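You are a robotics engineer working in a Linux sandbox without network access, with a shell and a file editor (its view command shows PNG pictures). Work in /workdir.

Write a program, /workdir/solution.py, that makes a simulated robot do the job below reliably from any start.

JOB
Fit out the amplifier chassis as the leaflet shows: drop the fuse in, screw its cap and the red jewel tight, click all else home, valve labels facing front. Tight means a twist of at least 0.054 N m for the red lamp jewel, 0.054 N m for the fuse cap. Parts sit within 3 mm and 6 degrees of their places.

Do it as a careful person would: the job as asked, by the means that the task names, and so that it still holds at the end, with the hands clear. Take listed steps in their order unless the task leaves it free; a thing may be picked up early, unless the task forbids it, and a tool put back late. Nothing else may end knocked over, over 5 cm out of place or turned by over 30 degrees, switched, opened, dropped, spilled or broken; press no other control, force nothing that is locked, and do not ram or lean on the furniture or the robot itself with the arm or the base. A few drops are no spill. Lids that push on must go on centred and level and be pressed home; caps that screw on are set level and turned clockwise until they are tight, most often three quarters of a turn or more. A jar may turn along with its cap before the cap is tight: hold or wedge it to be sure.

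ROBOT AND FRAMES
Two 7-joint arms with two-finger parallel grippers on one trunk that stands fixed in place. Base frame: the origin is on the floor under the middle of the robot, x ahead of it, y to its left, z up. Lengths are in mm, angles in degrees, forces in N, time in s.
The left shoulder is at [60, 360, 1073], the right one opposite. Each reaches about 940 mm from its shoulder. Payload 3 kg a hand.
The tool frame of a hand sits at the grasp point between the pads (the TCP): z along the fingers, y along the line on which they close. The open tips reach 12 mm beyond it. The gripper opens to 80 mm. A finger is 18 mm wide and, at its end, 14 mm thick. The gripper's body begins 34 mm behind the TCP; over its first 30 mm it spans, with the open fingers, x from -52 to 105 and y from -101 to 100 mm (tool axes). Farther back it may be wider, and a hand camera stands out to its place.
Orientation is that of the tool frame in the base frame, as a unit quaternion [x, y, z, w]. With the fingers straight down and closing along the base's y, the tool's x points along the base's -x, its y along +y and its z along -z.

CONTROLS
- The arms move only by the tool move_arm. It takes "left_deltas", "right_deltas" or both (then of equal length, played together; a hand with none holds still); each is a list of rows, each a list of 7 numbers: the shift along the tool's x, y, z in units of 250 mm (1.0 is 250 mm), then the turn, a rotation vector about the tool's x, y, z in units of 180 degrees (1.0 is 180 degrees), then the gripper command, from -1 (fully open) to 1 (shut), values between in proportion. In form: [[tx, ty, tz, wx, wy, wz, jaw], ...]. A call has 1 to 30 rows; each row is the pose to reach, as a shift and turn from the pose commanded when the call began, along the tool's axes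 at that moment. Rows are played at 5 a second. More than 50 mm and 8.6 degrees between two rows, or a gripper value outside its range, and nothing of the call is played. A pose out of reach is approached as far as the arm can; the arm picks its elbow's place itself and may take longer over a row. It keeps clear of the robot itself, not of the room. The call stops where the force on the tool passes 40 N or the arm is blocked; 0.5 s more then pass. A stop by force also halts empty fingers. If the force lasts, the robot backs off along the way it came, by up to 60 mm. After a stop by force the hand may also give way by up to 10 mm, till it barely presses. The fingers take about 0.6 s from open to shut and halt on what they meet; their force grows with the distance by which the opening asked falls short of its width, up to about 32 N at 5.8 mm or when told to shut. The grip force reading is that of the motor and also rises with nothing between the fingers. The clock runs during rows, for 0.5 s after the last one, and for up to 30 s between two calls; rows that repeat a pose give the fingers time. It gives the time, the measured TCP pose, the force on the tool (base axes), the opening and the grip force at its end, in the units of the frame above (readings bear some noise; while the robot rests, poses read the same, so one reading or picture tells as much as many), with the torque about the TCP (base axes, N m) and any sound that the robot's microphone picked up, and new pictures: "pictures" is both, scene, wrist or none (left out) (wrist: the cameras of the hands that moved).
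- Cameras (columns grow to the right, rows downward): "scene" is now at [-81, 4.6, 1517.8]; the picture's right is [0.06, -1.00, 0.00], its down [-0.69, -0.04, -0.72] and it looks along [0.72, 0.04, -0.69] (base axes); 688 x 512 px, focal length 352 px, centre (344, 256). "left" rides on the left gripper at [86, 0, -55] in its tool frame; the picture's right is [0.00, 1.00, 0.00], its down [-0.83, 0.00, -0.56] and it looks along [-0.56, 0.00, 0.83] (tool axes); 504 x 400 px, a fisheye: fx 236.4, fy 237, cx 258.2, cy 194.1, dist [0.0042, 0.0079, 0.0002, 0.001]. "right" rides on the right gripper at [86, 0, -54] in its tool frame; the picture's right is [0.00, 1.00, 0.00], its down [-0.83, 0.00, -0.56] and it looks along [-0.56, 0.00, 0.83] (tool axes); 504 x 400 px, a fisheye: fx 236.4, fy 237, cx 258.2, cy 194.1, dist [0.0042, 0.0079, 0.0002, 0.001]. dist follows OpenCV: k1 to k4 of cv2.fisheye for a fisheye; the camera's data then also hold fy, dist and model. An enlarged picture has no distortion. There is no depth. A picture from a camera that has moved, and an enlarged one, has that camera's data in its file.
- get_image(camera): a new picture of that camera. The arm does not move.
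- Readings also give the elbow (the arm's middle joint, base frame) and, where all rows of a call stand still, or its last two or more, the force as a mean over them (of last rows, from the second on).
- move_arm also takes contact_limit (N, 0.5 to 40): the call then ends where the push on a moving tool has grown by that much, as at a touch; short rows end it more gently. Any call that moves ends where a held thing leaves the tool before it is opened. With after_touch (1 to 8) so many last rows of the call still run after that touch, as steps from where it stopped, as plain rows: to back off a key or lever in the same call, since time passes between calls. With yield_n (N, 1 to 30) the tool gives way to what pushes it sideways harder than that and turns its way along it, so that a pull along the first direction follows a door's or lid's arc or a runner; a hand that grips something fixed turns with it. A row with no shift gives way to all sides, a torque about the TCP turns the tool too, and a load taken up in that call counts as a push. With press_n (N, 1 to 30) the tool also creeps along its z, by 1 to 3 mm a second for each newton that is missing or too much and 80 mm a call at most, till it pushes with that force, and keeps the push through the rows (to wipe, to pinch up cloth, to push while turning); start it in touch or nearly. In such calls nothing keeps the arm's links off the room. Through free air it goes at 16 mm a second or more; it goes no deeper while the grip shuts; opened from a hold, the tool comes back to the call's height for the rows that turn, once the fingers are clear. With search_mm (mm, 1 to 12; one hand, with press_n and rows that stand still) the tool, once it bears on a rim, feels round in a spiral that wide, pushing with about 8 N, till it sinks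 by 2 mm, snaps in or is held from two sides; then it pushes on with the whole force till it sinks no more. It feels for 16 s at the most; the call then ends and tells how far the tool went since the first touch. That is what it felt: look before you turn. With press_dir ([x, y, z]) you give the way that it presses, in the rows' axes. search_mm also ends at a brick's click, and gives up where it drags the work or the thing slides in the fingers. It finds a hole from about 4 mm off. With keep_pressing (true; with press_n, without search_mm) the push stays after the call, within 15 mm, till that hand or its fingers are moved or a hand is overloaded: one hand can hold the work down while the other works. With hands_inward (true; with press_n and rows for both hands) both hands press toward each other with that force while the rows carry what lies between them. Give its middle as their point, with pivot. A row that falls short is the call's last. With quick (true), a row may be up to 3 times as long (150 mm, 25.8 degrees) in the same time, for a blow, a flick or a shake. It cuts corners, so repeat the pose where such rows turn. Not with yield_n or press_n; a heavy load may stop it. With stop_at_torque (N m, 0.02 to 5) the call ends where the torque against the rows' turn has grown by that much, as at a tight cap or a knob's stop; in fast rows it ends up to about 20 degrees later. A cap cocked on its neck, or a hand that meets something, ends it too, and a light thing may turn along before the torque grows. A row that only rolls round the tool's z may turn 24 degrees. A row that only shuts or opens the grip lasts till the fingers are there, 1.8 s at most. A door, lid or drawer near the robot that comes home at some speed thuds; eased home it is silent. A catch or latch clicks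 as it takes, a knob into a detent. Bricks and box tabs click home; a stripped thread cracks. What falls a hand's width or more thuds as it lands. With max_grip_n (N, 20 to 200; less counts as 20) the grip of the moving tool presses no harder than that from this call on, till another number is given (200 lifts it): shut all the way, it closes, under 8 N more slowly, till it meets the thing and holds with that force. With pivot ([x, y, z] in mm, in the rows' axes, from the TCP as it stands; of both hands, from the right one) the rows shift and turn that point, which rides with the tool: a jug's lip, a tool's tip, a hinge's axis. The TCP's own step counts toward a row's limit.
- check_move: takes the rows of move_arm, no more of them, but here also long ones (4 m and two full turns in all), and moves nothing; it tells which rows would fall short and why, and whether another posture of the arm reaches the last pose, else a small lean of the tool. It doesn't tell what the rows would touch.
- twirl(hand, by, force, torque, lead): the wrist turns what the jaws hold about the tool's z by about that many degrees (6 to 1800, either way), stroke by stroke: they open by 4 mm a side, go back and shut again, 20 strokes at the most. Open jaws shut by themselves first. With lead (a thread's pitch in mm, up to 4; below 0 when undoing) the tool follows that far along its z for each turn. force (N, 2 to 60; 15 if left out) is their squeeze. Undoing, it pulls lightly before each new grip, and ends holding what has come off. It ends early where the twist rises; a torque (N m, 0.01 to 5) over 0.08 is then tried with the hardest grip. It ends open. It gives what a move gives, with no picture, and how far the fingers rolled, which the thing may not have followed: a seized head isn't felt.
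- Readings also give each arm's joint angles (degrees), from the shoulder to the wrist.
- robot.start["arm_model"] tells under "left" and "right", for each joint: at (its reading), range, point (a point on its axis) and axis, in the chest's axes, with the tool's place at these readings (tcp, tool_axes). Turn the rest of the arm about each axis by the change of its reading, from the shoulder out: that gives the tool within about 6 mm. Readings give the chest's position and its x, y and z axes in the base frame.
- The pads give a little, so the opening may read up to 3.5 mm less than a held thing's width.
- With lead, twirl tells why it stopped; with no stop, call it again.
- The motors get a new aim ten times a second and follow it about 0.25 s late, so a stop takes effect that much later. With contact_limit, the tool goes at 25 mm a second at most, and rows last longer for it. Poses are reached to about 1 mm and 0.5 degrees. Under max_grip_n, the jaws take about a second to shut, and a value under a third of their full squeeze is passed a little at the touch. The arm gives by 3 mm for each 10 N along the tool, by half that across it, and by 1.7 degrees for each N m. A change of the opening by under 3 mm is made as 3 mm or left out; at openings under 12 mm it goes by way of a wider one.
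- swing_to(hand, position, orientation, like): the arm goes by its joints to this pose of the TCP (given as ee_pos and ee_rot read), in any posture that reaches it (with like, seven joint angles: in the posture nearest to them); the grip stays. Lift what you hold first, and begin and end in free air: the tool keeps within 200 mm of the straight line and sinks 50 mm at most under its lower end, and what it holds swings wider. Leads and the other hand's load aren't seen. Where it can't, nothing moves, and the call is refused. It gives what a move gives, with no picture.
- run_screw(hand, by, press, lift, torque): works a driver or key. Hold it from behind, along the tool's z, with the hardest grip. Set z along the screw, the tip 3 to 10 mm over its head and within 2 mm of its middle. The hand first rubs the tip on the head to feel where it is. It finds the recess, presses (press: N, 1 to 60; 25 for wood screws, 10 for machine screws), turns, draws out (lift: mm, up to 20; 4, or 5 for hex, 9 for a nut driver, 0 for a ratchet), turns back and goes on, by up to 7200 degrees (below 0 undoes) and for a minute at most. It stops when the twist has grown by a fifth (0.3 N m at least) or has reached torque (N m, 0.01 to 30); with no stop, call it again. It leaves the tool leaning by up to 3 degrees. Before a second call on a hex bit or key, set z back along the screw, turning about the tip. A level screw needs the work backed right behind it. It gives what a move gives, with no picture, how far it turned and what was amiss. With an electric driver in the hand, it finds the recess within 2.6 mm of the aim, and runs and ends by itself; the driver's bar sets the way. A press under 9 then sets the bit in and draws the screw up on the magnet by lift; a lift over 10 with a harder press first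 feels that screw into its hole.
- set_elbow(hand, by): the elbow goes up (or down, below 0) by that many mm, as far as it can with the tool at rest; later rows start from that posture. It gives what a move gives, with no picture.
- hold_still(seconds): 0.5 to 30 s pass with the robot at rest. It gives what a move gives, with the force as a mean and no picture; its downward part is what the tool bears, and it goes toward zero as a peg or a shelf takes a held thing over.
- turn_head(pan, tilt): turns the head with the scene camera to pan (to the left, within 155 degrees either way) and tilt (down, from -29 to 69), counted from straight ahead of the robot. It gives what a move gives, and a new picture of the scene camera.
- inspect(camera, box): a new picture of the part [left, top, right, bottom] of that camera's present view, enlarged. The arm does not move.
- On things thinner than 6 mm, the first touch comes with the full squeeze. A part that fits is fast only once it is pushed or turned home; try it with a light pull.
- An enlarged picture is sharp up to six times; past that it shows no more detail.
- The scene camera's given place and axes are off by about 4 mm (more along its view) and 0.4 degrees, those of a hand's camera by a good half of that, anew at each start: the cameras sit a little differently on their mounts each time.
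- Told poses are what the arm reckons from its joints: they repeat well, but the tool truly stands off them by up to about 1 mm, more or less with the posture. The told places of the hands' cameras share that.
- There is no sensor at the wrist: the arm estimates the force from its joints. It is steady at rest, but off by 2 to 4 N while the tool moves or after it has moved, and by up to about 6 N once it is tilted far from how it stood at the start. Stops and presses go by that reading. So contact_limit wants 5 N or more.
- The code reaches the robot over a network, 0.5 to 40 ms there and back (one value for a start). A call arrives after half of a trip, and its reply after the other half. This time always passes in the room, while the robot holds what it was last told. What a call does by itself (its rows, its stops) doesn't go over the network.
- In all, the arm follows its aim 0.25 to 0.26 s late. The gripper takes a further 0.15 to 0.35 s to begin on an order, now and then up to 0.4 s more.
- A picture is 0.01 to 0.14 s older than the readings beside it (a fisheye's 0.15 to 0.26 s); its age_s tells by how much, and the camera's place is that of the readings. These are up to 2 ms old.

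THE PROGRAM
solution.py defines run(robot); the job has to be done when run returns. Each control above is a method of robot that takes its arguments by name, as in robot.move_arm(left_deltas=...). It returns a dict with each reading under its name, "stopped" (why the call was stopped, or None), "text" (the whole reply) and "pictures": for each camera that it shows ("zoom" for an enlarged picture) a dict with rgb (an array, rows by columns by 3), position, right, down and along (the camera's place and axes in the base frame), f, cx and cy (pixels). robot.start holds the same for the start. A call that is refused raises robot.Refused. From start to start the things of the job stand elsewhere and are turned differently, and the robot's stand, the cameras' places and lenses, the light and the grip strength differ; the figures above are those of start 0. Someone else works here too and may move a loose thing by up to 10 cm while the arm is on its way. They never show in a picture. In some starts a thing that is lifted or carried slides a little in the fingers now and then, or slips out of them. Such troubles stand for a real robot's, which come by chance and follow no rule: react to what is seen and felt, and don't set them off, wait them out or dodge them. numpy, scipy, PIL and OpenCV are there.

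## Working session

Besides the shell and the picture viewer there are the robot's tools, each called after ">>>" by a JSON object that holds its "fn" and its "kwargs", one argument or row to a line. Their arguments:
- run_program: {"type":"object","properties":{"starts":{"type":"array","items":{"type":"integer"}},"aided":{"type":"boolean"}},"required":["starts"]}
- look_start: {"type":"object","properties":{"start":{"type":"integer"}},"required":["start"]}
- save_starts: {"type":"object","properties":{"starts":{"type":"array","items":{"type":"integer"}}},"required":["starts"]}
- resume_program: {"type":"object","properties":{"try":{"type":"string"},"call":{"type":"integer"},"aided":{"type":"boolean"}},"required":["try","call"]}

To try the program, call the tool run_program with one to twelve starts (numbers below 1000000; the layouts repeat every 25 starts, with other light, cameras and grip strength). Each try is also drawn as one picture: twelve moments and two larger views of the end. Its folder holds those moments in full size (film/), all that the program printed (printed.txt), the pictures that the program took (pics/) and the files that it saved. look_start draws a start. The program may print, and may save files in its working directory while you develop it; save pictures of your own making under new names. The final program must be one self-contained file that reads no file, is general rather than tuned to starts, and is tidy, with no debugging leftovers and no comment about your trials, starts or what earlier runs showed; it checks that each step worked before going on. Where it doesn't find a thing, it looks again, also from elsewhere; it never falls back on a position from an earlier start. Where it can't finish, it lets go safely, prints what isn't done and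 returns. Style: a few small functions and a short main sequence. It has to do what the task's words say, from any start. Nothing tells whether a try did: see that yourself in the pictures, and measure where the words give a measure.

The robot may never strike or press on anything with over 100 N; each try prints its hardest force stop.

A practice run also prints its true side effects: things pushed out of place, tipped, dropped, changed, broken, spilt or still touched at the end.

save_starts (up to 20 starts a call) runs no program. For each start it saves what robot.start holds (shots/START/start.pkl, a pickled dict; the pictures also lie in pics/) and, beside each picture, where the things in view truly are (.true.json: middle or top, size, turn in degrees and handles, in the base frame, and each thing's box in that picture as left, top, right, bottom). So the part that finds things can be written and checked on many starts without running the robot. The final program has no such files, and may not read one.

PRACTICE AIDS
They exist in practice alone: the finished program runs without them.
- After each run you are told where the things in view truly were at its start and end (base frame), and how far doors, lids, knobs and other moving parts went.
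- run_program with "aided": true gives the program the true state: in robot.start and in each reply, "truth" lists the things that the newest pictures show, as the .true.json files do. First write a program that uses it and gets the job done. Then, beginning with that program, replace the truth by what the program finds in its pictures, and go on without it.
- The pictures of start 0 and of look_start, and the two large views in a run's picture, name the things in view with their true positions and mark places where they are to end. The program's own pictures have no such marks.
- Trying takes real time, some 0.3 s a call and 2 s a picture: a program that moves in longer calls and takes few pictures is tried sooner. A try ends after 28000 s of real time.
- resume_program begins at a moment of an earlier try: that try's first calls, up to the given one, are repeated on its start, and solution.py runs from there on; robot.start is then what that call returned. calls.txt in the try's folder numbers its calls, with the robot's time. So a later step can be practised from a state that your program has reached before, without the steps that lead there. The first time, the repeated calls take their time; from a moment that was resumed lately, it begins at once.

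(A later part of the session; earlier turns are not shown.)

```bash
cd /workdir && wc -l src/*.py && cat src/a_core.py src/b_view.py
```

```text
  182 src/a_core.py
  111 src/b_view.py
   85 src/c_fit.py
  116 src/c_shapes.py
  131 src/d_hand.py
  250 src/e_find.py
  414 src/f_job.py
 1289 total
"""Fits out the valve amplifier chassis. Lengths are in mm, angles in degrees, forces in N."""
from collections import Counter
from contextlib import suppress
from dataclasses import dataclass
from functools import cached_property, partial
from itertools import pairwise, product

import cv2
import numpy as np
from scipy.optimize import least_squares
from scipy.spatial.transform import Rotation

UP = np.array([0.0, 0.0, 1.0])
LYING = Rotation.from_euler('y', 90, degrees=True)
BENCH = 740.0
FELT = BENCH + 6
RACK = BENCH + 8
TRAY_RIM = BENCH + 12
PLATE = BENCH + 55.5
SHOULDER = {'left': np.array([60.0, 360, 1073]), 'right': np.array([60.0, -360, 1073])}
REST = {'left': np.array([450.0, 600, 1080]), 'right': np.array([450.0, -400, 1080])}
POSTURE = {'left': [-32, -16, 0, 135, 0, 61, -32], 'right': [-6, -28, 0, 145, 0, 63, -6]}  # joint angles at rest
MID_TWIST = {'left': -45, 'right': 45}  # the middle of the wrist's range


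@dataclass(frozen=True)
class Kind:
    """A sort of part. Heights of its foot are counted from the chassis plate."""
    name: str
    radius: float
    height: float
    depth: float  # of the grasp point under the top
    width: float  # between the pads
    entry: float  # foot height at which it meets its seat
    home: float  # foot height when fitted
    fit: str
    least: float  # score from which it counts as seen
    valve: bool = False


FUSE = Kind('cartridge fuse', 3, 32, 2, 5.5, 22, -0.5, 'drop', 0.36)
CAP = Kind('fuse cap', 10.5, 24, 1, 20, 31.5, 11.5, 'screw', 0.44)
JEWEL = Kind('red lamp jewel', 11.5, 23.5, 3, 22, 20, 2.5, 'screw', 0.3)
KNOB = Kind('amplifier knob', 13.5, 17, -3.5, 26, 13, 1.5, 'click', 0.41)
SMALL = Kind('small valve', 10.5, 56.5, 18, 20, 15, 0.5, 'click', 0.24, True)
CAN = Kind('screening can', 14.5, 60, 14, 29, 57, 1.5, 'click', 0.32)
CAPACITOR = Kind('blue smoothing capacitor', 17.5, 63.5, 18, 35, 14, 0, 'click', 0.33)
RECTIFIER = Kind('rectifier valve', 22, 121, 18, 38, 14.5, 0.5, 'click', 0.25, True)
BLACK = Kind('black based valve', 16.5, 108.5, 22, 30, 14.5, 0.5, 'click', 0.28, True)

# The leaflet's steps with their seats, from the middle of the plate: x to the back, y to the left.
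HOLDER, TONE = (-68, -168), (-72, 68)
STEPS = [(FUSE, HOLDER), (CAP, HOLDER), (JEWEL, (-75, -85)), (KNOB, TONE), (KNOB, (-72, 135)),
         *[(kind, (-12, y)) for kind in (SMALL, CAN) for y in (38, 103, 168)],
         (CAPACITOR, (-12, -40)), (CAPACITOR, (-16, -110)),
         (RECTIFIER, (62, -66)), (BLACK, (62, 10)), (BLACK, (62, 82))]
STAGE = (-26, -170)

# Solids on the chassis as (x, y, half length, half width, rounding, top): plate, transformers, switch, seats.
SOLIDS = [(0, 0, 105, 210, 0, 0), (69, 167, 25, 35, 0, 61), (63, -160, 31, 42, 0, 72), (-72, -5, 0, 0, 7, 24),
          *[(*seat, 0, 0, kind.radius + 3, kind.entry) for kind, seat in STEPS if kind not in (CAP, CAN)]]
# Solids on the tray, from the middle of its rim: felt, fuse block, rims.
TRAY_SOLIDS = [(0, 0, 114, 97, 0, FELT - TRAY_RIM), (-76, -62, 12, 12, 0, 6),
               *[(x, 0, 0, 97, 3, 0) for x in (-114, 114)], *[(0, y, 114, 0, 3, 0) for y in (-97, 97)]]

# Marks printed on the plate: a red triangle before each valve socket, a ring of dots round each knob.
TRIANGLES = np.array([(-32.65, 165.45), (-32.65, 101.45), (-32.65, 37.4), (35.4, 80.75), (35.4, 9.8), (35.4, -65.1)])
DOTS = np.array([(-69.9 + 18.15 * np.cos(a), y + 18.15 * np.sin(a))
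                 for y in (133, 67) for a in np.radians(np.linspace(-131.25, 131.25, 11))])
MARKS = np.c_[np.r_[TRIANGLES, DOTS], np.zeros(28)]


class Trouble(Exception):
    """A step did not go as it should."""


# ---------------------------------------------------------------- geometry

def spin(degrees):
    return Rotation.from_euler('z', degrees, degrees=True)


def heading(v):
    return np.degrees(np.arctan2(v[1], v[0]))


def attitude(twist, lean=0, toward=None):
    """Fingers down, turned about the vertical by twist, their tips leaning toward a heading."""
    toward = twist if toward is None else toward
    return Rotation.from_euler('ZYZ', [toward, 180 - lean, toward - twist], degrees=True)


class Pose:
    def __init__(self, p=(0, 0, 0), R=Rotation.identity()):
        self.p, self.R = np.array(p, float), R

    def at(self, *points):
        return self.p + np.asarray(points if len(points) == 3 else points[0]) @ self.R.as_matrix().T

    def __mul__(self, other):
        return Pose(self.at(other.p), self.R * other.R)

    def __add__(self, shift):
        return Pose(self.p + shift, self.R)

    def inv(self):
        return Pose(-self.R.inv().apply(self.p), self.R.inv())

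    def share(self, part):
        return Pose(self.p * part, Rotation.from_rotvec(self.R.as_rotvec() * part))

    def raised(self, z):
        return self + max(z - self.p[2], 0) * UP

    @property
    def axis(self):
        return self.R.apply(UP)

    @property
    def yaw(self):
        return heading(self.R.apply([1, 0, 0]))


def nudge(x):
    return Pose(x[:3], Rotation.from_rotvec(x[3:6], degrees=True))


@dataclass(eq=False)
class Part:
    """One part. Its pose sits at the middle of its foot, with a valve's label toward -x."""
    kind: Kind
    pose: Pose

    @property
    def top(self):
        return self.pose.at(0, 0, self.kind.height)

    @property
    def middle(self):
        return self.pose.at(0, 0, self.kind.height / 2)

    @property
    def lying(self):
        return self.pose.axis[2] < 0.5

    @property
    def solid(self):
        run = self.top - self.pose.p
        top = max(self.top[2], self.pose.p[2]) + self.kind.radius * np.hypot(*self.pose.axis[:2])
        return (*self.middle[:2], np.hypot(*run[:2]) / 2, 0, self.kind.radius, top, heading(run))


def laid(kind, middle, bearing):
    """The pose of a part that lies with its top toward a bearing."""
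    return Pose(middle, spin(bearing) * LYING) * Pose(-kind.height / 2 * UP)


def hull(kind):
    return grid((-kind.radius, kind.radius, 3), (-kind.radius, kind.radius, 3), (0, kind.height, 3))


def grid(*spans):
    """Points that fill a box, given as (low, high, count) for each axis."""
    return np.stack(np.meshgrid(*[np.linspace(*span) for span in spans]), -1).reshape(-1, len(spans))


def gripper_points(opening):
    """Points on the fingers, the body, the camera and the wrist, in the tool's frame."""
    finger = np.r_[grid((-9, 9, 4), (0, 14, 3), (12, -10, 2)), grid((-10, 10, 4), (20, 26, 2), (-30, -30, 1))]
    finger = finger + [0, opening / 2, 0]
    return np.r_[finger, finger * [1, -1, 1], grid((-24, 24, 5), (-101, 101, 21), (-34, -34, 1)),
                 grid((-32, 32, 2), (-101, 101, 21), (-48, -48, 1)), grid((-52, -36, 3), (-18, 18, 4), (-35, -35, 1)),
                 grid((68, 105, 4), (-18, 18, 4), (-37, -65, 2)), grid((-55, 55, 6), (-55, 55, 6), (-95, -170, 3))]


def clearance(points, solids):
    """The least gap between the points and solids of (x, y, half length, half width, rounding, top, yaw)."""
    x, y, length, width, rounding, top, yaw = np.transpose(solids)
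    local = ((points[:, :2] @ [1, 1j])[:, None] - x - 1j * y) * np.exp(-1j * np.radians(yaw))
    along, across = abs(local.real) - length, abs(local.imag) - width
    beside = np.hypot(np.maximum(along, 0), np.maximum(across, 0)) + np.minimum(np.maximum(along, across), 0)
    return np.maximum(beside - rounding, points[:, 2:] - top).min()


# ---------------------------------------------------------------- seeing

class View:
    def __init__(self, picture, place=None, fix=None):
        self.rgb = picture['rgb'].astype(np.float32)
        self.f, self.centre = picture['f'], np.array([picture['cx'], picture['cy']])
        self.dist = picture.get('dist')
        axes = np.array([picture[k] for k in ('right', 'down', 'along')]).T
        self.told = Pose(picture['position'] if place is None else place, Rotation.from_matrix(axes))
        self.pose = self.told * fix if fix else self.told
        self.blurs, self.spreads = {}, {}

    def pixels(self, points, pose=None):
        pose = pose or self.pose
        d = (np.asarray(points) - pose.p) @ pose.R.as_matrix()
        if self.dist is None:
            return self.centre + self.f * d[..., :2] / np.maximum(d[..., 2:], 1e-3)
        r = np.linalg.norm(d[..., :2], axis=-1, keepdims=True) + 1e-9
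        return self.centre + self.f * np.arctan2(r, d[..., 2:]) * d[..., :2] / r

    @cached_property
    def edges(self):
        """Edge strength as a vector whose angle is twice that of the edge's normal."""
        smooth = cv2.GaussianBlur(np.log(self.rgb + 25), (0, 0), 1.1)
        slope = cv2.Sobel(smooth, -1, 1, 0) + 1j * cv2.Sobel(smooth, -1, 0, 1)
        around = cv2.GaussianBlur((abs(slope) ** 2).sum(2), (0, 0), 3)
        strength = (slope ** 2).sum(2) / (around + 0.03) / 3
        return np.float32(np.dstack([strength.real, strength.imag]))

    def blurred(self, sigma):
        sigma = 2 ** (round(np.log2(max(sigma, 0.5)) * 2) / 2)
        if sigma not in self.blurs:
            self.blurs[sigma] = cv2.GaussianBlur(self.edges, (0, 0), sigma) * float(np.hypot(1, sigma / 1.3))
        return self.blurs[sigma]

    def scale(self, point):
        return self.f / np.linalg.norm(point - self.pose.p)

    def paints(self, reach):
        """How much black, red and blue there is within some pixels, from 0 to 1."""
        size = 2 * int(reach) + 1
        if size not in self.spreads:
            red, green, blue = cv2.split(np.log(cv2.GaussianBlur(self.rgb, (0, 0), 0.8) + 10))
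            cast = np.clip(np.median(red - green), 0.22, 0.4)
            amounts = np.dstack([(4.7 - red) / 0.3, (red - green) / cast - 1.4, (blue - red) / 0.2]) * [1, 2, 1]
            self.spreads[size] = cv2.dilate(np.clip(amounts, 0, 1), np.ones((size, size)))
        return self.spreads[size]

    def plan(self, centre, half, scale):
        steps = np.arange(-half, half, 1 / scale)
        corners = np.array([(-1, -1, 0), (1, -1, 0), (1, 1, 0), (-1, 1, 0)]) * 10.0
        warp = cv2.getPerspectiveTransform(np.float32((corners[:, :2] + half) * scale),
                                           np.float32(self.pixels(centre + corners)))
        return cv2.warpPerspective(self.rgb, warp, (len(steps),) * 2, flags=cv2.INTER_LINEAR | cv2.WARP_INVERSE_MAP,
                                   borderMode=cv2.BORDER_REPLICATE)


def sample(image, pixels):
    return cv2.remap(image, np.float32(pixels), None, cv2.INTER_LINEAR)


def spots(value, reach, least, areas, scale):
    size = int(reach * scale) | 1
    rise = cv2.morphologyEx(cv2.GaussianBlur(value, (0, 0), 0.3 * scale), cv2.MORPH_TOPHAT, np.ones((size, size)))
    peak = cv2.dilate(rise, np.ones((size, size)))
    mask = (rise > peak / 2) & (peak > least)
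    _, _, stats, centres = cv2.connectedComponentsWithStats(mask.astype(np.uint8))
    w, h, area = (stats[:, 2:] / [scale, scale, scale ** 2]).T
    return centres[(area > areas[0]) & (area < areas[1]) & (np.maximum(w / h, h / w) < 1.5)] / scale


def find_marks(view, guess, half=330, scale=3):
    plan = view.plan(guess.p, half, scale)
    red, green = plan[..., 0], plan[..., 1]
    origin = guess.p[:2] - half
    seen = [origin + spots((red - green) / (red + green + 20), 12, 0.15, (17, 42), scale),
            origin + spots(np.log(plan.mean(2) + 10), 5, 0.35, (1.5, 9), scale)]
    seen = [s @ [1, 1j] for s in seen]
    model = MARKS[:, :2] @ [1, 1j]

    def match(shift, turn, within):
        pairs = []
        for k, m in enumerate(shift + turn * model):
            near = seen[k >= len(TRIANGLES)]
            if len(near) and abs(near - m).min() < within:
                pairs.append((k, near[abs(near - m).argmin()]))
        return pairs

    facing = np.exp(1j * np.radians(heading(guess.R.apply([1, 0, 0]))))
    tries = [(complex(*guess.p[:2]), facing)]
    for a in seen[0]:
        for b in seen[0]:
            for i in range(len(TRIANGLES)):
                for j in range(i):
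                    turn = (a - b) / (model[i] - model[j])
                    if abs(abs(turn) - 1) < 0.04 and abs(np.angle(turn / facing)) < 0.7:
                        turn /= abs(turn)
                        tries.append(((a + b - turn * (model[i] + model[j])) / 2, turn))
    pairs = max((match(*t, 2.5) for t in tries), key=lambda pairs: sum(4 if k < 6 else 1 for k, _ in pairs))
    for within in (2.0, 1.2, None):
        if sum(4 if k < 6 else 1 for k, _ in pairs) < 12:
            return None
        index, points = map(np.array, zip(*pairs))
        turn = np.exp(1j * np.angle(np.vdot(model[index] - model[index].mean(), points - points.mean())))
        shift = points.mean() - turn * model[index].mean()
        if within:
            pairs = match(shift, turn, within)
    pose = Pose([shift.real, shift.imag, PLATE], spin(np.angle(turn, deg=True)))
    return pose, MARKS[index], view.pixels(np.c_[points.real, points.imag, np.full(len(points), PLATE)])
```

```bash
cd /workdir && cat src/c_shapes.py src/c_fit.py src/d_hand.py
```

```text
# ---------------------------------------------------------------- what things look like

PAINTS = 'krb'  # black, red, blue; g is glass, and any other letter a bare surface


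@dataclass(eq=False)
class Shape:
    """An edge is (point, direction, the normals of its two sides, whether it shows as a line).
    A patch is (point, normal, index of its paint)."""
    edges: np.ndarray
    patches: np.ndarray

    def __add__(self, other):
        return Shape(np.r_[self.edges, other.edges], np.r_[self.patches, other.patches])


def rows(*columns):
    """Joins vectors and, last, a number into rows."""
    *vectors, number = columns
    vectors = [v.reshape(-1, 3) for v in np.broadcast_arrays(*vectors)]
    return np.c_[np.hstack(vectors), np.full(len(vectors[0]), number)]


def lathe(paints, *profile, y=0, arc=(0, 360)):
    """A round body from its profile of (radius, height), with a letter for the paint of each stretch."""
    step = 10 if profile[0][0] > 2.5 else 30
    angles = np.arange(*arc, step) + step / 2

    def ring(radius, height, turn=0):
        return spin(angles[:, None] + turn).apply([radius, 0, height])

    profile = np.array(profile, float)
    runs = np.diff(profile, axis=0)
    normals = runs[[0, *range(len(runs)), -1], ::-1] * [1, -1]
    edges, patches = [], [np.empty((0, 7))]
    for k, (corner, below, above) in enumerate(zip(profile, 'g' + paints, paints + 'g')):
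        if corner[0]:
            sides = ring(*normals[k]), ring(*normals[k + 1])
            edges.append(rows(ring(*corner) + [0, y, 0], ring(1, 0, 90), *sides, below != above))
    for corner, run, normal, paint in zip(profile, runs, normals[1:], paints):
        count = int(np.hypot(*run) / 2.5) + 1
        for share in (np.arange(count) + 0.5) / count:
            points = ring(*(corner + share * run)) + [0, y, 0]
            edges.append(rows(points, ring(*run), ring(*normal, -step / 2), ring(*normal, step / 2), False))
            if paint in PAINTS:
                patches.append(rows(points, ring(*normal), PAINTS.index(paint))[::3])
    return Shape(np.vstack(edges), np.vstack(patches))


def strokes(*corners, normal=UP, step=2.5):
    """Lines drawn through corners on a face."""
    edges = [rows(np.linspace(a, b, int(np.linalg.norm(b - a) / step) + 3)[1:-1], b - a, normal, normal, True)
             for a, b in pairwise(np.array(corners, float))]
    return Shape(np.vstack(edges), np.empty((0, 7)))


def frame(near, far, y, z, step=2.5):
    return strokes((far, y, z), (near, y, z), (near, -y, z), (far, -y, z), (far, y, z), step=step)


def label(radius, low, high):
    shape = lathe('m', (radius, low), (radius, high), arc=(130, 230))
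    letters = grid((-radius, -radius, 1), (-4, 4, 3), (low + 6, high - 6, 2))
    shape.patches = rows(letters, [-1, 0, 0], PAINTS.index('r'))
    for side in spin([[133], [227]]).apply([1, 0, 0]):
        shape += strokes(radius * side + low * UP, radius * side + high * UP, normal=side, step=1)
    return shape


def sides(shape):
    """A lying body's two ends and two flanks, each as a shape of its own."""
    _, y, z = shape.edges[:, :3].T
    side = np.select([z < z.min() + 0.1, z > z.max() - 0.3, y > 0], [0, 1, 2], 3)
    return [Shape(shape.edges[side == k], shape.patches) for k in range(4)]


def screws(apart, height):
    return lathe('m', (2.3, height), (0, height), y=apart) + lathe('m', (2.3, height), (0, height), y=-apart)


BASES = {SMALL: lathe('gmmn', (10.4, 14), (10.5, 42.4), (10.5, 46.4), (8.4, 51), (0, 54.6)),
         RECTIFIER: lathe('m', (16.1, 13.5), (16.5, 39)), BLACK: lathe('m', (16.1, 15.2), (16.3, 33.2))}
# A valve's label: its radius, its lower and upper edge, and the bearing at which its first letter begins.
LABELS = {SMALL: (10.7, 22.2, 38.3, 145.8), RECTIFIER: (16.5, 17.6, 33.2, 149.4), BLACK: (16.5, 16, 31.6, 150.4)}
BODIES = {
    FUSE: lathe('gmmn', (2.8, 12), (2.8, 25.4), (2.8, 31.3), (2.2, 31.9), (0, 31.9)),
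    CAP: lathe('kkm', (10.4, 0.5), (10.3, 22.8), (8.9, 24.3), (0, 24.3)),
    JEWEL: lathe('mnrrr', (11.6, 0.5), (10.8, 14.6), (9.7, 16.7), (8.2, 19.9), (4.7, 23.5), (0, 24.5)),
    KNOB: lathe('mnm', (13.3, 0), (13.1, 16), (9.6, 17.4), (0, 17.4)),
    CAN: lathe('gmnm', (14, 1), (14.8, 1), (13.3, 59.6), (5.8, 59.8), (0, 59.8)),
    CAPACITOR: lathe('bmbbbm', (17.5, 1.5), (17.5, 46), (17.5, 51), (17.5, 60.7),
                     (16.3, 63.3), (13.4, 63.3), (0, 63.3)),
    SMALL: BASES[SMALL],
    RECTIFIER: (BASES[RECTIFIER] + lathe('nm', (14, 48.5), (12.7, 92.5), (0, 92.5))
                + lathe('gggg', (17, 45), (19.2, 63.5), (22, 76.1), (20.8, 85.7), (17.1, 100.3))
                + lathe('mn', (14.5, 112.3), (9.1, 121.6), (0, 124.5))),
    BLACK: (BASES[BLACK] + lathe('g', (15, 39.7), (14.4, 94))
            + lathe('g', (10.3, 50.4), (10.1, 82.7)) + lathe('m', (13.3, 92.6), (0, 92.6))
            + lathe('m', (11.8, 104.4), (0, 109)))}
SHAPES = BODIES | {kind: BODIES[kind] + label(*size[:3]) for kind, size in LABELS.items()}
FALLEN = {kind: sides(BODIES[kind]) for kind in (CAN, CAPACITOR)}
SKIRT = lathe('gm', (15.3, 2), (12.6, 2.5), (12, 15.3)) + lathe('m', (12, 15.3), (11.4, 15.3)) + screws(18.4, 1.4)
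OCTAL = lathe('mn', (16.1, 3), (16.1, 15), (4.5, 15)) + lathe('m', (18.3, 2.7), (18.2, 2.7)) + screws(21.9, 1.6)
SEATS = {
    FUSE: lathe('mn', (6.6, 12), (6.3, 21.6), (4.8, 21.6)) + lathe('gm', (10.5, 0), (10.5, 11.8), (10.4, 11.8)),
    JEWEL: (lathe('m', (11.3, 1.5), (11.2, 1.5)) + lathe('mn', (7, 2.2), (7.1, 8.6), (4.5, 9.2))
            + lathe('gm', (4.4, 9.2), (3, 15.7), (0, 16))),
    KNOB: lathe('ggm', (2.9, 2), (2.9, 12), (2, 13), (0, 13)),
    SMALL: SKIRT, CAN: SKIRT, RECTIFIER: OCTAL, BLACK: OCTAL,
    CAPACITOR: lathe('mn', (20.5, 0.4), (19.9, 14.4), (19.2, 14.4)) + screws(23.9, 1)}
SEATS[CAP] = SEATS[FUSE] + lathe('mn', (2.8, 31), (2.2, 31.5), (0, 31.5))
BLOCK = frame(-12, 12, 12, 12) + lathe('m', (3.7, 12), (3.6, 12))
TRAY = frame(-111.5, 111.5, 94, 0, 6) + frame(-117.5, 117.5, 100, 0, 6)
CHASSIS = frame(-105, 105, 210, 0, 6) + frame(-98, -45, 200, 0, 6)


def facing(normals, points, eye):
    """The cosine at which faces are seen."""
    sight = eye - points
    return (normals * sight).sum(1) / np.linalg.norm(normals, axis=1) / np.linalg.norm(sight, axis=1)


def outline(view, shape, pose):
    """The edges of a posed shape that show in a view: their points, and their normals in the picture."""
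    points, directions, one, other = np.split(shape.edges[:, :12], 4, axis=1)
    eye = pose.inv().at(view.pose.p)
    one, other = facing(one, points, eye), facing(other, points, eye)
    shown = (one * other < 0) | (shape.edges[:, 12] > 0) & (np.maximum(one, other) > 0.1)
    points, directions = points[shown], directions[shown]
    run = (view.pixels(pose.at(points + directions / 100)) - view.pixels(pose.at(points))) @ [1j, -1]
    return pose.at(points), run / abs(run)


def agreement(view, shape, pose, nudges, blur):
    """How well a shape's edges and paints agree with the picture after each of some nudges of its pose.
    Of a list of shapes, the one that agrees least counts."""
    if isinstance(shape, list):
        return np.min([agreement(view, side, pose, nudges, blur) for side in shape], 0)

    def pixels(points):
        return view.pixels(points + nudges[:, None, :3] + np.cross(np.radians(nudges[:, None, 3:]), points - pose.p))

    points, normals = outline(view, shape, pose)
    edges = sample(view.blurred(blur * view.scale(pose.p)), pixels(points))
    scores = (edges * np.c_[(normals ** 2).real, (normals ** 2).imag]).sum(2).mean(1)
    points, normals, paints = np.split(shape.patches, [3, 6], axis=1)
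    shown = facing(normals, points, pose.inv().at(view.pose.p)) > 0.15
    if not shown.any():
        return scores * (0.7 if len(shown) else 1)
    amounts = sample(view.paints(2.5 * view.scale(pose.p)), pixels(pose.at(points[shown])))
    return scores * np.clip(0.4 + (amounts * (paints[shown] == [0, 1, 2])).sum(2).mean(1), 0, 1)


def refine(view, shape, pose, freedoms, first=1.6):
    """Fits a pose along some freedoms (rows of a nudge) in ever finer steps, and gives its score."""
    steps = grid(*[(-2, 2, 5)] * len(freedoms)) @ freedoms
    for size in first * 0.5 ** np.arange(np.log2(first / 0.1)):
        scores = agreement(view, shape, pose, steps * size, size / 2)
        best = steps[scores.argmax()] * size
        pose = Pose(pose.p + best[:3], nudge(best).R * pose.R)
    return scores.max(), pose


def search(view, shape, pose, tiles=(0, 0), step=2.5):
    """Slides a shape over its level, so many tiles to each side. Gives each tile's (score, pose), best first."""
    tile = np.c_[grid(*[(-7.5 * step, 7.5 * step, 16)] * 2), np.zeros((256, 4))]
    found = []
    for shift in grid(*[(-n, n, 2 * n + 1) for n in (*tiles, 0)]) * 16 * step:
        scores = agreement(view, shape, pose + shift, tile, step / 2)
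        found.append((scores.max(), pose + shift + tile[scores.argmax(), :3]))
    return sorted(found, key=score_of, reverse=True)


def score_of(found):
    return found[0]


def level(turn_rate=0):
    """The freedoms of a thing that rests on a level: x, y and, at so many degrees a step, a turn."""
    return np.diag([1, 1, 0, 0, 0, turn_rate])[[0, 1, 5] if turn_rate else [0, 1]]


def search_lying(view, shape, kind, middle, tiles=(0, 0)):
    """The best fits of a part that lies round a point, at any bearing and with its top at either end."""
    hits = [hit for turn in range(0, 180, 10) for hit in search(view, shape, laid(kind, middle, turn), tiles)]
    for (_, hit), turn in product(sorted(hits, key=score_of)[-4:], (0, 180)):
        guess = laid(kind, Part(kind, hit).middle, heading(hit.axis) + turn)
        swivel = np.r_[np.cross(np.radians(1.5) * UP, -guess.axis * kind.height / 2), 0, 0, 1.5]
        yield refine(view, shape, guess, [*level(), swivel])


def read_label(view, kind, pose):
    """Turns a valve's pose so that it agrees with where the red print on its label begins."""
    radius, low, high, first = LABELS[kind]
    pose, turns = refine(view, BASES[kind], pose, level(), 0.4)[1], np.arange(-24, 24, 0.25)
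    band = spin(first + turns[:, None]).apply([radius, 0, 0]) + np.linspace(low + 5, high - 5, 9)[:, None, None] * UP
    red, green, _ = np.log(sample(view.rgb, view.pixels(pose.at(band))) + 10).mean(0).T
    rise = np.convolve(red - green, np.sign(np.arange(16, -17, -1)) / 16, 'valid')
    return pose * Pose(R=spin(turns[16 + rise.argmax()])) if rise.max() > 0.25 else pose


# ---------------------------------------------------------------- one arm

class Hand:
    def __init__(self, robot, side):
        self.robot, self.side = robot, side
        self.lens = View(robot.get_image(camera=side)['pictures'][side])
        self.reply = robot.hold_still(seconds=0.5)
        self.mount = self.pose.inv() * self.lens.told
        self.fix = Pose()
        self.opening = 80.0
        self.load = None  # the held part, posed in the tool's frame
        self.origin = None  # where it was picked up
        self.snapped = False

    def read(self, name):
        return np.array(self.reply[f'{self.side}_{name}'], float)

    @property
    def pose(self):
        return Pose(self.read('ee_pos'), Rotation.from_quat(self.read('ee_rot')))

    def play(self, steps, **options):
        """Plays one call, and tells whether it stopped early at a touch that was asked for."""
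        rows = [[*(s.p / 250), *(s.R.as_rotvec() / np.pi), 1 - self.opening / 40] for s in steps]
        self.reply = self.robot.move_arm(**{f'{self.side}_deltas': np.array(rows).tolist()}, **options)
        self.snapped |= 'snap' in self.reply['text']
        stopped = self.reply['stopped']
        if stopped and (not options or 'left the tool' in stopped):
            raise Trouble(stopped)
        return bool(stopped)

    def move(self, goal, pace=40, rest=0, **options):
        """Goes straight to a pose, by at most pace in a row."""
        for _ in range(8):
            way = self.pose.inv() * goal
            length = np.linalg.norm(way.p)
            count = int(max(length / pace, np.degrees(way.R.magnitude()) / 8)) + 1
            shares = [k / count for k in range(1, min(count, 26) + 1) if length * k / count < 245]
            last = len(shares) == count
            touched = self.play([way.share(s) for s in shares + [1] * (rest * last)], **options)
            if touched or last:
                return touched
        raise Trouble(f'the {self.side} hand does not get to its goal')

    def settle(self, goal, pace=40):
        for _ in range(3):
            self.move(goal, pace, rest=2)
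            miss = self.pose.inv() * goal
            if np.linalg.norm(miss.p) < 0.5 and miss.R.magnitude() < 0.006:
                return
        if np.linalg.norm(miss.p) > 3:
            note('unsettled', self.side, goal, self.pose, self.read('joint angles'), self.read('elbow'))
            raise Trouble(f'the {self.side} hand falls short of its goal')

    def lower(self, goal):
        """Goes gently to a pose, where nothing should be in the way."""
        if self.move(goal, 5, contact_limit=10):
            raise Trouble(f'something is in the way of the {self.side} hand')
        self.settle(goal)

    def press(self, force, **options):
        """Pushes straight down."""
        self.play([Pose()] * 10, press_n=force, press_dir=list(self.pose.R.inv().apply(-UP)), **options)

    def grip(self, opening):
        self.opening = float(np.clip(opening, 0, 80))
        self.play([Pose()] * 3)
        return self.read('opening')

    def outline(self):
        if not self.load:
            return gripper_points(self.opening)
        return np.r_[gripper_points(self.read('opening')), self.load.pose.at(hull(self.load.kind))]

    def travel(self, goal, solids):
        """Goes to a pose by way of the lowest line that clears the solids."""
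        rolls, rest = np.array([self.roll(self.pose), self.roll(goal)]), REST[self.side]
        if np.ptp(rolls) > 165:
            self.travel(Pose(rest, attitude(self.bearing(rest) + MID_TWIST[self.side] + rolls.mean())), solids)
        outline = self.outline()
        for height in np.arange(BENCH, BENCH + 400, 12):
            start, end = self.pose.raised(height), goal.raised(height)
            way = start.inv() * end
            shares = np.linspace(0, 1, int(np.linalg.norm(way.p) / 15 + way.R.magnitude() * 8) + 2)
            if all(clearance((start * way.share(s)).at(outline), solids) > 14 for s in shares):
                break
        if start.p[2] > self.pose.p[2] + 1:
            self.move(start)
        if end.p[2] > goal.p[2] + 1:
            self.move(end)
        self.settle(goal)

    def unwind(self):
        """Brings the elbow of the resting arm back up, since it wanders with every move."""
        if abs(self.read('joint angles')[2]) > 10:
            with suppress(self.robot.Refused):
                self.reply = self.robot.swing_to(hand=self.side, position=list(REST[self.side]),
                                                 orientation=[0, 1, 0, 0], like=POSTURE[self.side])
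            note('unwound', self.side, self.read('joint angles'), self.pose)

    def look(self, point, width):
        """An enlarged picture of what lies round a point."""
        camera = self.pose * self.mount
        half = np.clip(self.lens.f * width / 2 / np.linalg.norm(point - camera.p), 42, 150)
        u, v = np.clip(self.lens.pixels(point, camera), half, np.array(self.lens.rgb.shape[1::-1]) - half)
        reply = self.robot.inspect(camera=self.side, box=[int(c) for c in (u - half, v - half, u + half, v + half)])
        return View(reply['pictures']['zoom'], camera.p, self.fix)

    def bearing(self, point):
        return heading(point - SHOULDER[self.side])

    def roll(self, pose):
        """How far the wrist is turned from the middle of its range."""
        x, y, _, _ = pose.R.as_quat()
        twist = 2 * heading([y, -x]) - self.bearing(pose.at(0, 0, -207))
        return (twist - MID_TWIST[self.side] + 180) % 360 - 180

    def reaches(self, pose):
        """Whether the wrist is within the arm's length there."""
        arm = pose.at(0, 0, -207) - SHOULDER[self.side]
        return np.hypot(arm @ pose.axis, np.linalg.norm(np.cross(arm, pose.axis)) - 88) < 706

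    def least_lean(self, point, twist):
        poses = {lean: Pose(point, attitude(twist, lean, self.bearing(point))) for lean in range(50)}
        return next((lean for lean, pose in poses.items() if self.reaches(pose) and self.reaches(pose + 35 * UP)), 50)

    def reaching(self, point, twist):
        """The most upright pose with its grasp point there."""
        return Pose(point, attitude(twist, self.least_lean(point, twist), self.bearing(point)))
```

```bash
cd /workdir && cat src/e_find.py
```

```text
# ---------------------------------------------------------------- the bench and what is known of it

class Head:
    def __init__(self, robot):
        self.robot, self.whole = robot, None
        self.error = np.zeros(3)  # of the camera's told place

    def view(self, picture):
        return View(picture, picture['position'] - self.error)

    def turn(self, pan):
        self.whole = self.view(self.robot.turn_head(pan=pan, tilt=38)['pictures']['scene'])

    def look(self, point, length, width, height):
        """An enlarged picture of a box that reaches so far to each side of a point."""
        corners = self.whole.pixels(point + grid((-length, length, 2), (-width, width, 2), (0, height, 2)))
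        box = np.clip([corners.min(0), corners.max(0)], 0, self.whole.rgb.shape[1::-1]).astype(int)
        return self.view(self.robot.inspect(camera='scene', box=box.ravel().tolist())['pictures']['zoom'])


class Bench:
    def __init__(self, robot):
        self.robot, self.head = robot, Head(robot)
        self.hands = self.left, self.right = Hand(robot, 'left'), Hand(robot, 'right')
        self.chassis = self.home = self.tray = None
        self.loose, self.fitted, self.done = [], [], []
        self.absent = []  # parts that were plainly not there at a closer look
        self.surveyed = False

    def seat(self, kind, place, height=None):
        return self.chassis * Pose([*place, kind.home if height is None else height])

    def floor(self, kind, point):
        """The height of what a loose part rests on there."""
        for base, size, height in ((self.chassis, (105, 210), PLATE), (self.tray, (114, 97), FELT)):
            if base and (abs(base.inv().at(point)[:2]) < size).all():
                return height
        return RACK if kind.valve else BENCH

    def solids(self, but=None):
        solids = [(0, 0, 9999, 9999, 0, BENCH, 0)]
        for base, table in ((self.chassis, SOLIDS), (self.tray, TRAY_SOLIDS)):
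            solids += [(*base.at(x, y, 0)[:2], *size, base.p[2] + top, base.yaw) for x, y, *size, top in table if base]
        parts = self.loose + [Part(kind, self.seat(kind, place)) for kind, place in self.fitted]
        return np.array(solids + [part.solid for part in parts if part is not but])

    def missing(self):
        """The kinds of the parts that are neither fitted nor found, once for each."""
        have = Counter(kind for kind, _ in self.fitted) + Counter(part.kind for part in self.loose)
        return Counter(kind for kind, _ in STEPS) - have

    def park(self, *hands):
        for hand in hands:
            rest = Pose(REST[hand.side], attitude(0))
            if np.linalg.norm(hand.pose.p - rest.p) > 20:
                hand.travel(rest, self.solids())
                hand.unwind()

    def go(self, hand, pose, but=None):
        self.park(self.right if hand is self.left else self.left)
        hand.travel(pose, self.solids(but))


# ---------------------------------------------------------------- finding things

def find_frame(view, shape, point, tiles, turns):
    """The best (score, pose) of a flat outline, so many tiles of 80 mm round a point."""
    hits = [hit for turn in turns for hit in search(view, shape, Pose(point, spin(turn)), tiles, 5)]
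    best = sorted(hits, key=score_of, reverse=True)[:6]
    return max((refine(view, shape, pose, level(0.5), 3.2) for _, pose in best), key=score_of)


def find_chassis(bench):
    bench.park(*bench.hands)
    for pan in (10, -5, 25):
        bench.head.turn(pan)
        guess = find_frame(bench.head.whole, CHASSIS, [830, 180, PLATE], (3, 3), (-4, 0, 4))[1].p
        score, pose = find_frame(bench.head.look(guess, 180, 260, 0), CHASSIS, guess, (1, 1), (-4, 0, 4))
        note('scene chassis', score, pose.p, pose.yaw, guess)
        if score > 0.38:
            return pose
    raise Trouble('the chassis is not to be seen')


def sight_chassis(bench):
    """Takes the chassis' pose from its printed marks."""
    hand = bench.left
    for twist in (-60, 0, -90):
        bench.go(hand, hand.reaching(bench.chassis.at(-120, 60, 130), twist))
        found = find_marks(hand.look(bench.chassis.at(-40, 70, 0), 220), bench.chassis)
        if found:
            bench.chassis = found[0]
            return
    bench.chassis = find_chassis(bench)


def locate_chassis(bench):
    """Finds the chassis with the head and then with the hand, which also tells how far off the head's camera is."""
    bench.chassis = rough = find_chassis(bench)
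    sight_chassis(bench)
    bench.head.error += rough.p - bench.chassis.p


def find_tray(bench):
    guess = np.r_[bench.home.at(-90, -340, 0)[:2], TRAY_RIM]
    score, pose = find_frame(bench.head.look(guess, 240, 230, 0), TRAY, guess, (1, 1), (-10, 0, 10))
    note('tray', score, pose.p, pose.yaw)
    return pose if score > 0.25 else None


def standing(view, centre, kind):
    """The likeliest poses of an upright part round a point, with scores from 1 up for what counts as seen."""
    shape = SHAPES[kind] + BLOCK if kind is FUSE else SHAPES[kind]
    hits = [pose for score, pose in search(view, shape, Pose(centre), (2, 3))[:6] if score > kind.least / 2]
    fits = [refine(view, shape, pose, level(kind.valve * 50 / kind.radius)) for pose in hits]
    return [(score / kind.least, pose) for score, pose in fits]


def fallen(view, centre, kind):
    """The same for a part that lies on its side."""
    fits = search_lying(view, FALLEN[kind], kind, centre + kind.radius * UP, (2, 3)) if kind in FALLEN else []
    return [(score / 0.17, pose) for score, pose in fits]


def sightings(bench, views, finder):
    """Where the missing parts may be, as (score, part, the camera's place). Valves are kept on the left."""
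    for (centre, view), kind in product(views, bench.missing()):
        for score, pose in finder(view, centre, kind):
            part, eye = Part(kind, pose), view.pose.p
            rise = bench.floor(kind, part.middle) + part.lying * kind.radius - pose.p[2]
            if abs(rise) < 10 and not (kind.valve and part.middle[1] < bench.chassis.p[1]):
                yield score, Part(kind, pose + (eye - part.middle) * rise / (eye - part.middle)[2]), eye


def in_sight(bench, part, eye):
    """Whether nothing known stands in a part's place, or hides its top or, if it lies, any of its length."""
    marks = np.linspace(part.top, part.pose.p if part.lying else part.top, 3)
    rays = marks + np.arange(0, 200, 4)[:, None, None] * (eye - part.top) / np.linalg.norm(eye - part.top)
    return clearance(np.vstack([part.middle, *rays]), bench.solids()) > (8 if part.lying else -3)


def adopt(bench, seen, least):
    """Adds sighted parts to the loose ones, the clearest first."""
    for score, part, eye in sorted(seen, key=score_of, reverse=True):
        refuted = any(np.linalg.norm(part.middle - gone.middle) < 12 for gone in bench.absent if gone.kind is part.kind)
        if score > least and part.kind in bench.missing() and in_sight(bench, part, eye) and not refuted:
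            bench.loose.append(part)
            note('   found', part.kind.name, score, part.pose.p, part.pose.yaw, part.lying, error(part))


def look_down(bench, centre):
    """A picture of a stretch of the bench from the nearer hand."""
    hand = bench.left if centre[1] > bench.home.p[1] - 200 else bench.right
    bench.go(hand, hand.reaching(centre + [-60, 0, 270], hand.bearing(centre)))
    return hand.look(centre, 420)


def survey(bench):
    """Finds the chassis, the tray and every part that is not fitted yet, with the head and then with the hands."""
    def from_head(centre):
        return bench.head.look(centre, 125, 165, 110)

    locate_chassis(bench)
    bench.park(bench.left)
    bench.tray, bench.loose, seen = find_tray(bench) or bench.tray, [], []
    front = bench.home.at(grid((-230, -30, 2), (-420, 420, 4), (FELT - PLATE, 0, 1)))
    rest = np.r_[bench.home.at(grid((170, 170, 1), (-420, 420, 2), (FELT - PLATE, 0, 1))),
                 bench.chassis.at(grid((0, 0, 1), (-100, 100, 2), (0, 0, 1)))]
    for centres, look in ((front, from_head), (rest, from_head), (front, partial(look_down, bench))):
        views = [(centre, look(centre)) for centre in centres if bench.missing()]
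        for finder in (standing, fallen):
            seen += sightings(bench, views, finder)
            adopt(bench, seen, 1.25)
    adopt(bench, seen, 1)
    bench.surveyed = True
    note('survey', len(bench.loose), [k.name for k in bench.missing()])


# ---------------------------------------------------------------- measuring with a hand's camera

def look_at(hand, part):
    return hand.look(part.middle, 70 + 0.6 * part.kind.height)


def locate(bench, hand, part):
    """Takes the exact pose of a loose part."""
    kind, view = part.kind, look_at(hand, part)
    keep(view, 'pick', hand, part)
    shape = SHAPES[kind]
    if part.lying:
        # A top mirrors what it lies on and shows less clearly than an open foot.
        fits = [(score * (1.2 if pose.axis @ view.pose.axis < 0 else 1), pose)
                for score, pose in search_lying(view, shape, kind, part.middle)]
    else:
        fits = [refine(view, shape, guess, level()) for guess in (part.pose, search(view, shape, part.pose)[0][1])]
    score, pose = max(fits, key=score_of)
    if kind.valve:
        pose = read_label(view, kind, pose)
    note('located', kind.name, score, pose.p - part.pose.p, pose.yaw - part.pose.yaw, error(Part(kind, pose)))
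    if score < 0.6 * kind.least:
        bench.absent.append(part)
    if score < kind.least:
        raise Trouble(f'the {kind.name} is not where it was')
    part.pose = pose


def inspect_load(hand):
    """Sees how the held part sits in the fingers: it may be off centre, have slid along its axis or have tipped."""
    kind, pose = hand.load.kind, hand.pose * hand.load.pose
    view, shape = look_at(hand, Part(kind, pose)), SHAPES[kind]
    keep(view, 'held', hand, Part(kind, pose))
    across = hand.pose.R.apply([0, 1, 0])
    x, y, z = np.c_[[np.cross(across, pose.axis), across, pose.axis], np.zeros((3, 3))]
    slides = np.arange(-24, 25)[:, None] * z
    slid = pose + slides[agreement(view, shape, pose, slides, 1).argmax(), :3]
    best = max((refine(view, shape, guess, [z, y], 0.8) for guess in (pose, slid)), key=score_of)
    tipped = refine(view, shape, best[1], [x, z, np.roll(y, 3) * 57 / kind.height - x / 2])
    score, seen = tipped if tipped[0] > 1.4 * best[0] else best
    if kind.valve:
        seen = read_label(view, kind, seen)
    note('held', 'SLID' * bool(np.linalg.norm(seen.p - pose.p) > 2.5), score, tipped[0], seen.p - pose.p, error(Part(kind, seen)))
    if score > 0.7 * kind.least:
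        hand.load.pose = hand.pose.inv() * seen


def locate_seat(bench, hand, kind, place):
    """The pose of a part in its seat, as this hand's camera sees the seat."""
    foot = bench.seat(kind, place, 0)
    view = hand.look(foot.p + 10 * UP, 90)
    keep(view, 'seat', hand, Part(kind, foot))
    score, seen = refine(view, SEATS[kind], foot, level())
    note('seat', score, seen.p - foot.p)
    if score < 0.19:
        raise Trouble(f'the seat of the {kind.name} is not where it was')
    return seen + kind.home * UP


def standing_proud(hand, kind, seat):
    """By how much a part stands higher than it should in its seat."""
    view = look_at(hand, Part(kind, seat))
    keep(view, 'done', hand, Part(kind, seat))
    shape, z = BODIES[kind], np.eye(6)[2]
    rises = np.arange(-2, 16)[:, None] * z
    guess = seat + rises[agreement(view, shape, seat, rises, 1).argmax(), :3]
    across = np.r_[hand.pose.R.apply([0, 1, 0]), 0, 0, 0]
    score, seen = refine(view, shape, guess, [z, across], 0.8)
    note('proud', kind.name, score, seen.p - seat.p, error(Part(kind, seen)))
    return seen.p[2] - seat.p[2] if score > 0.6 * kind.least else np.inf
```

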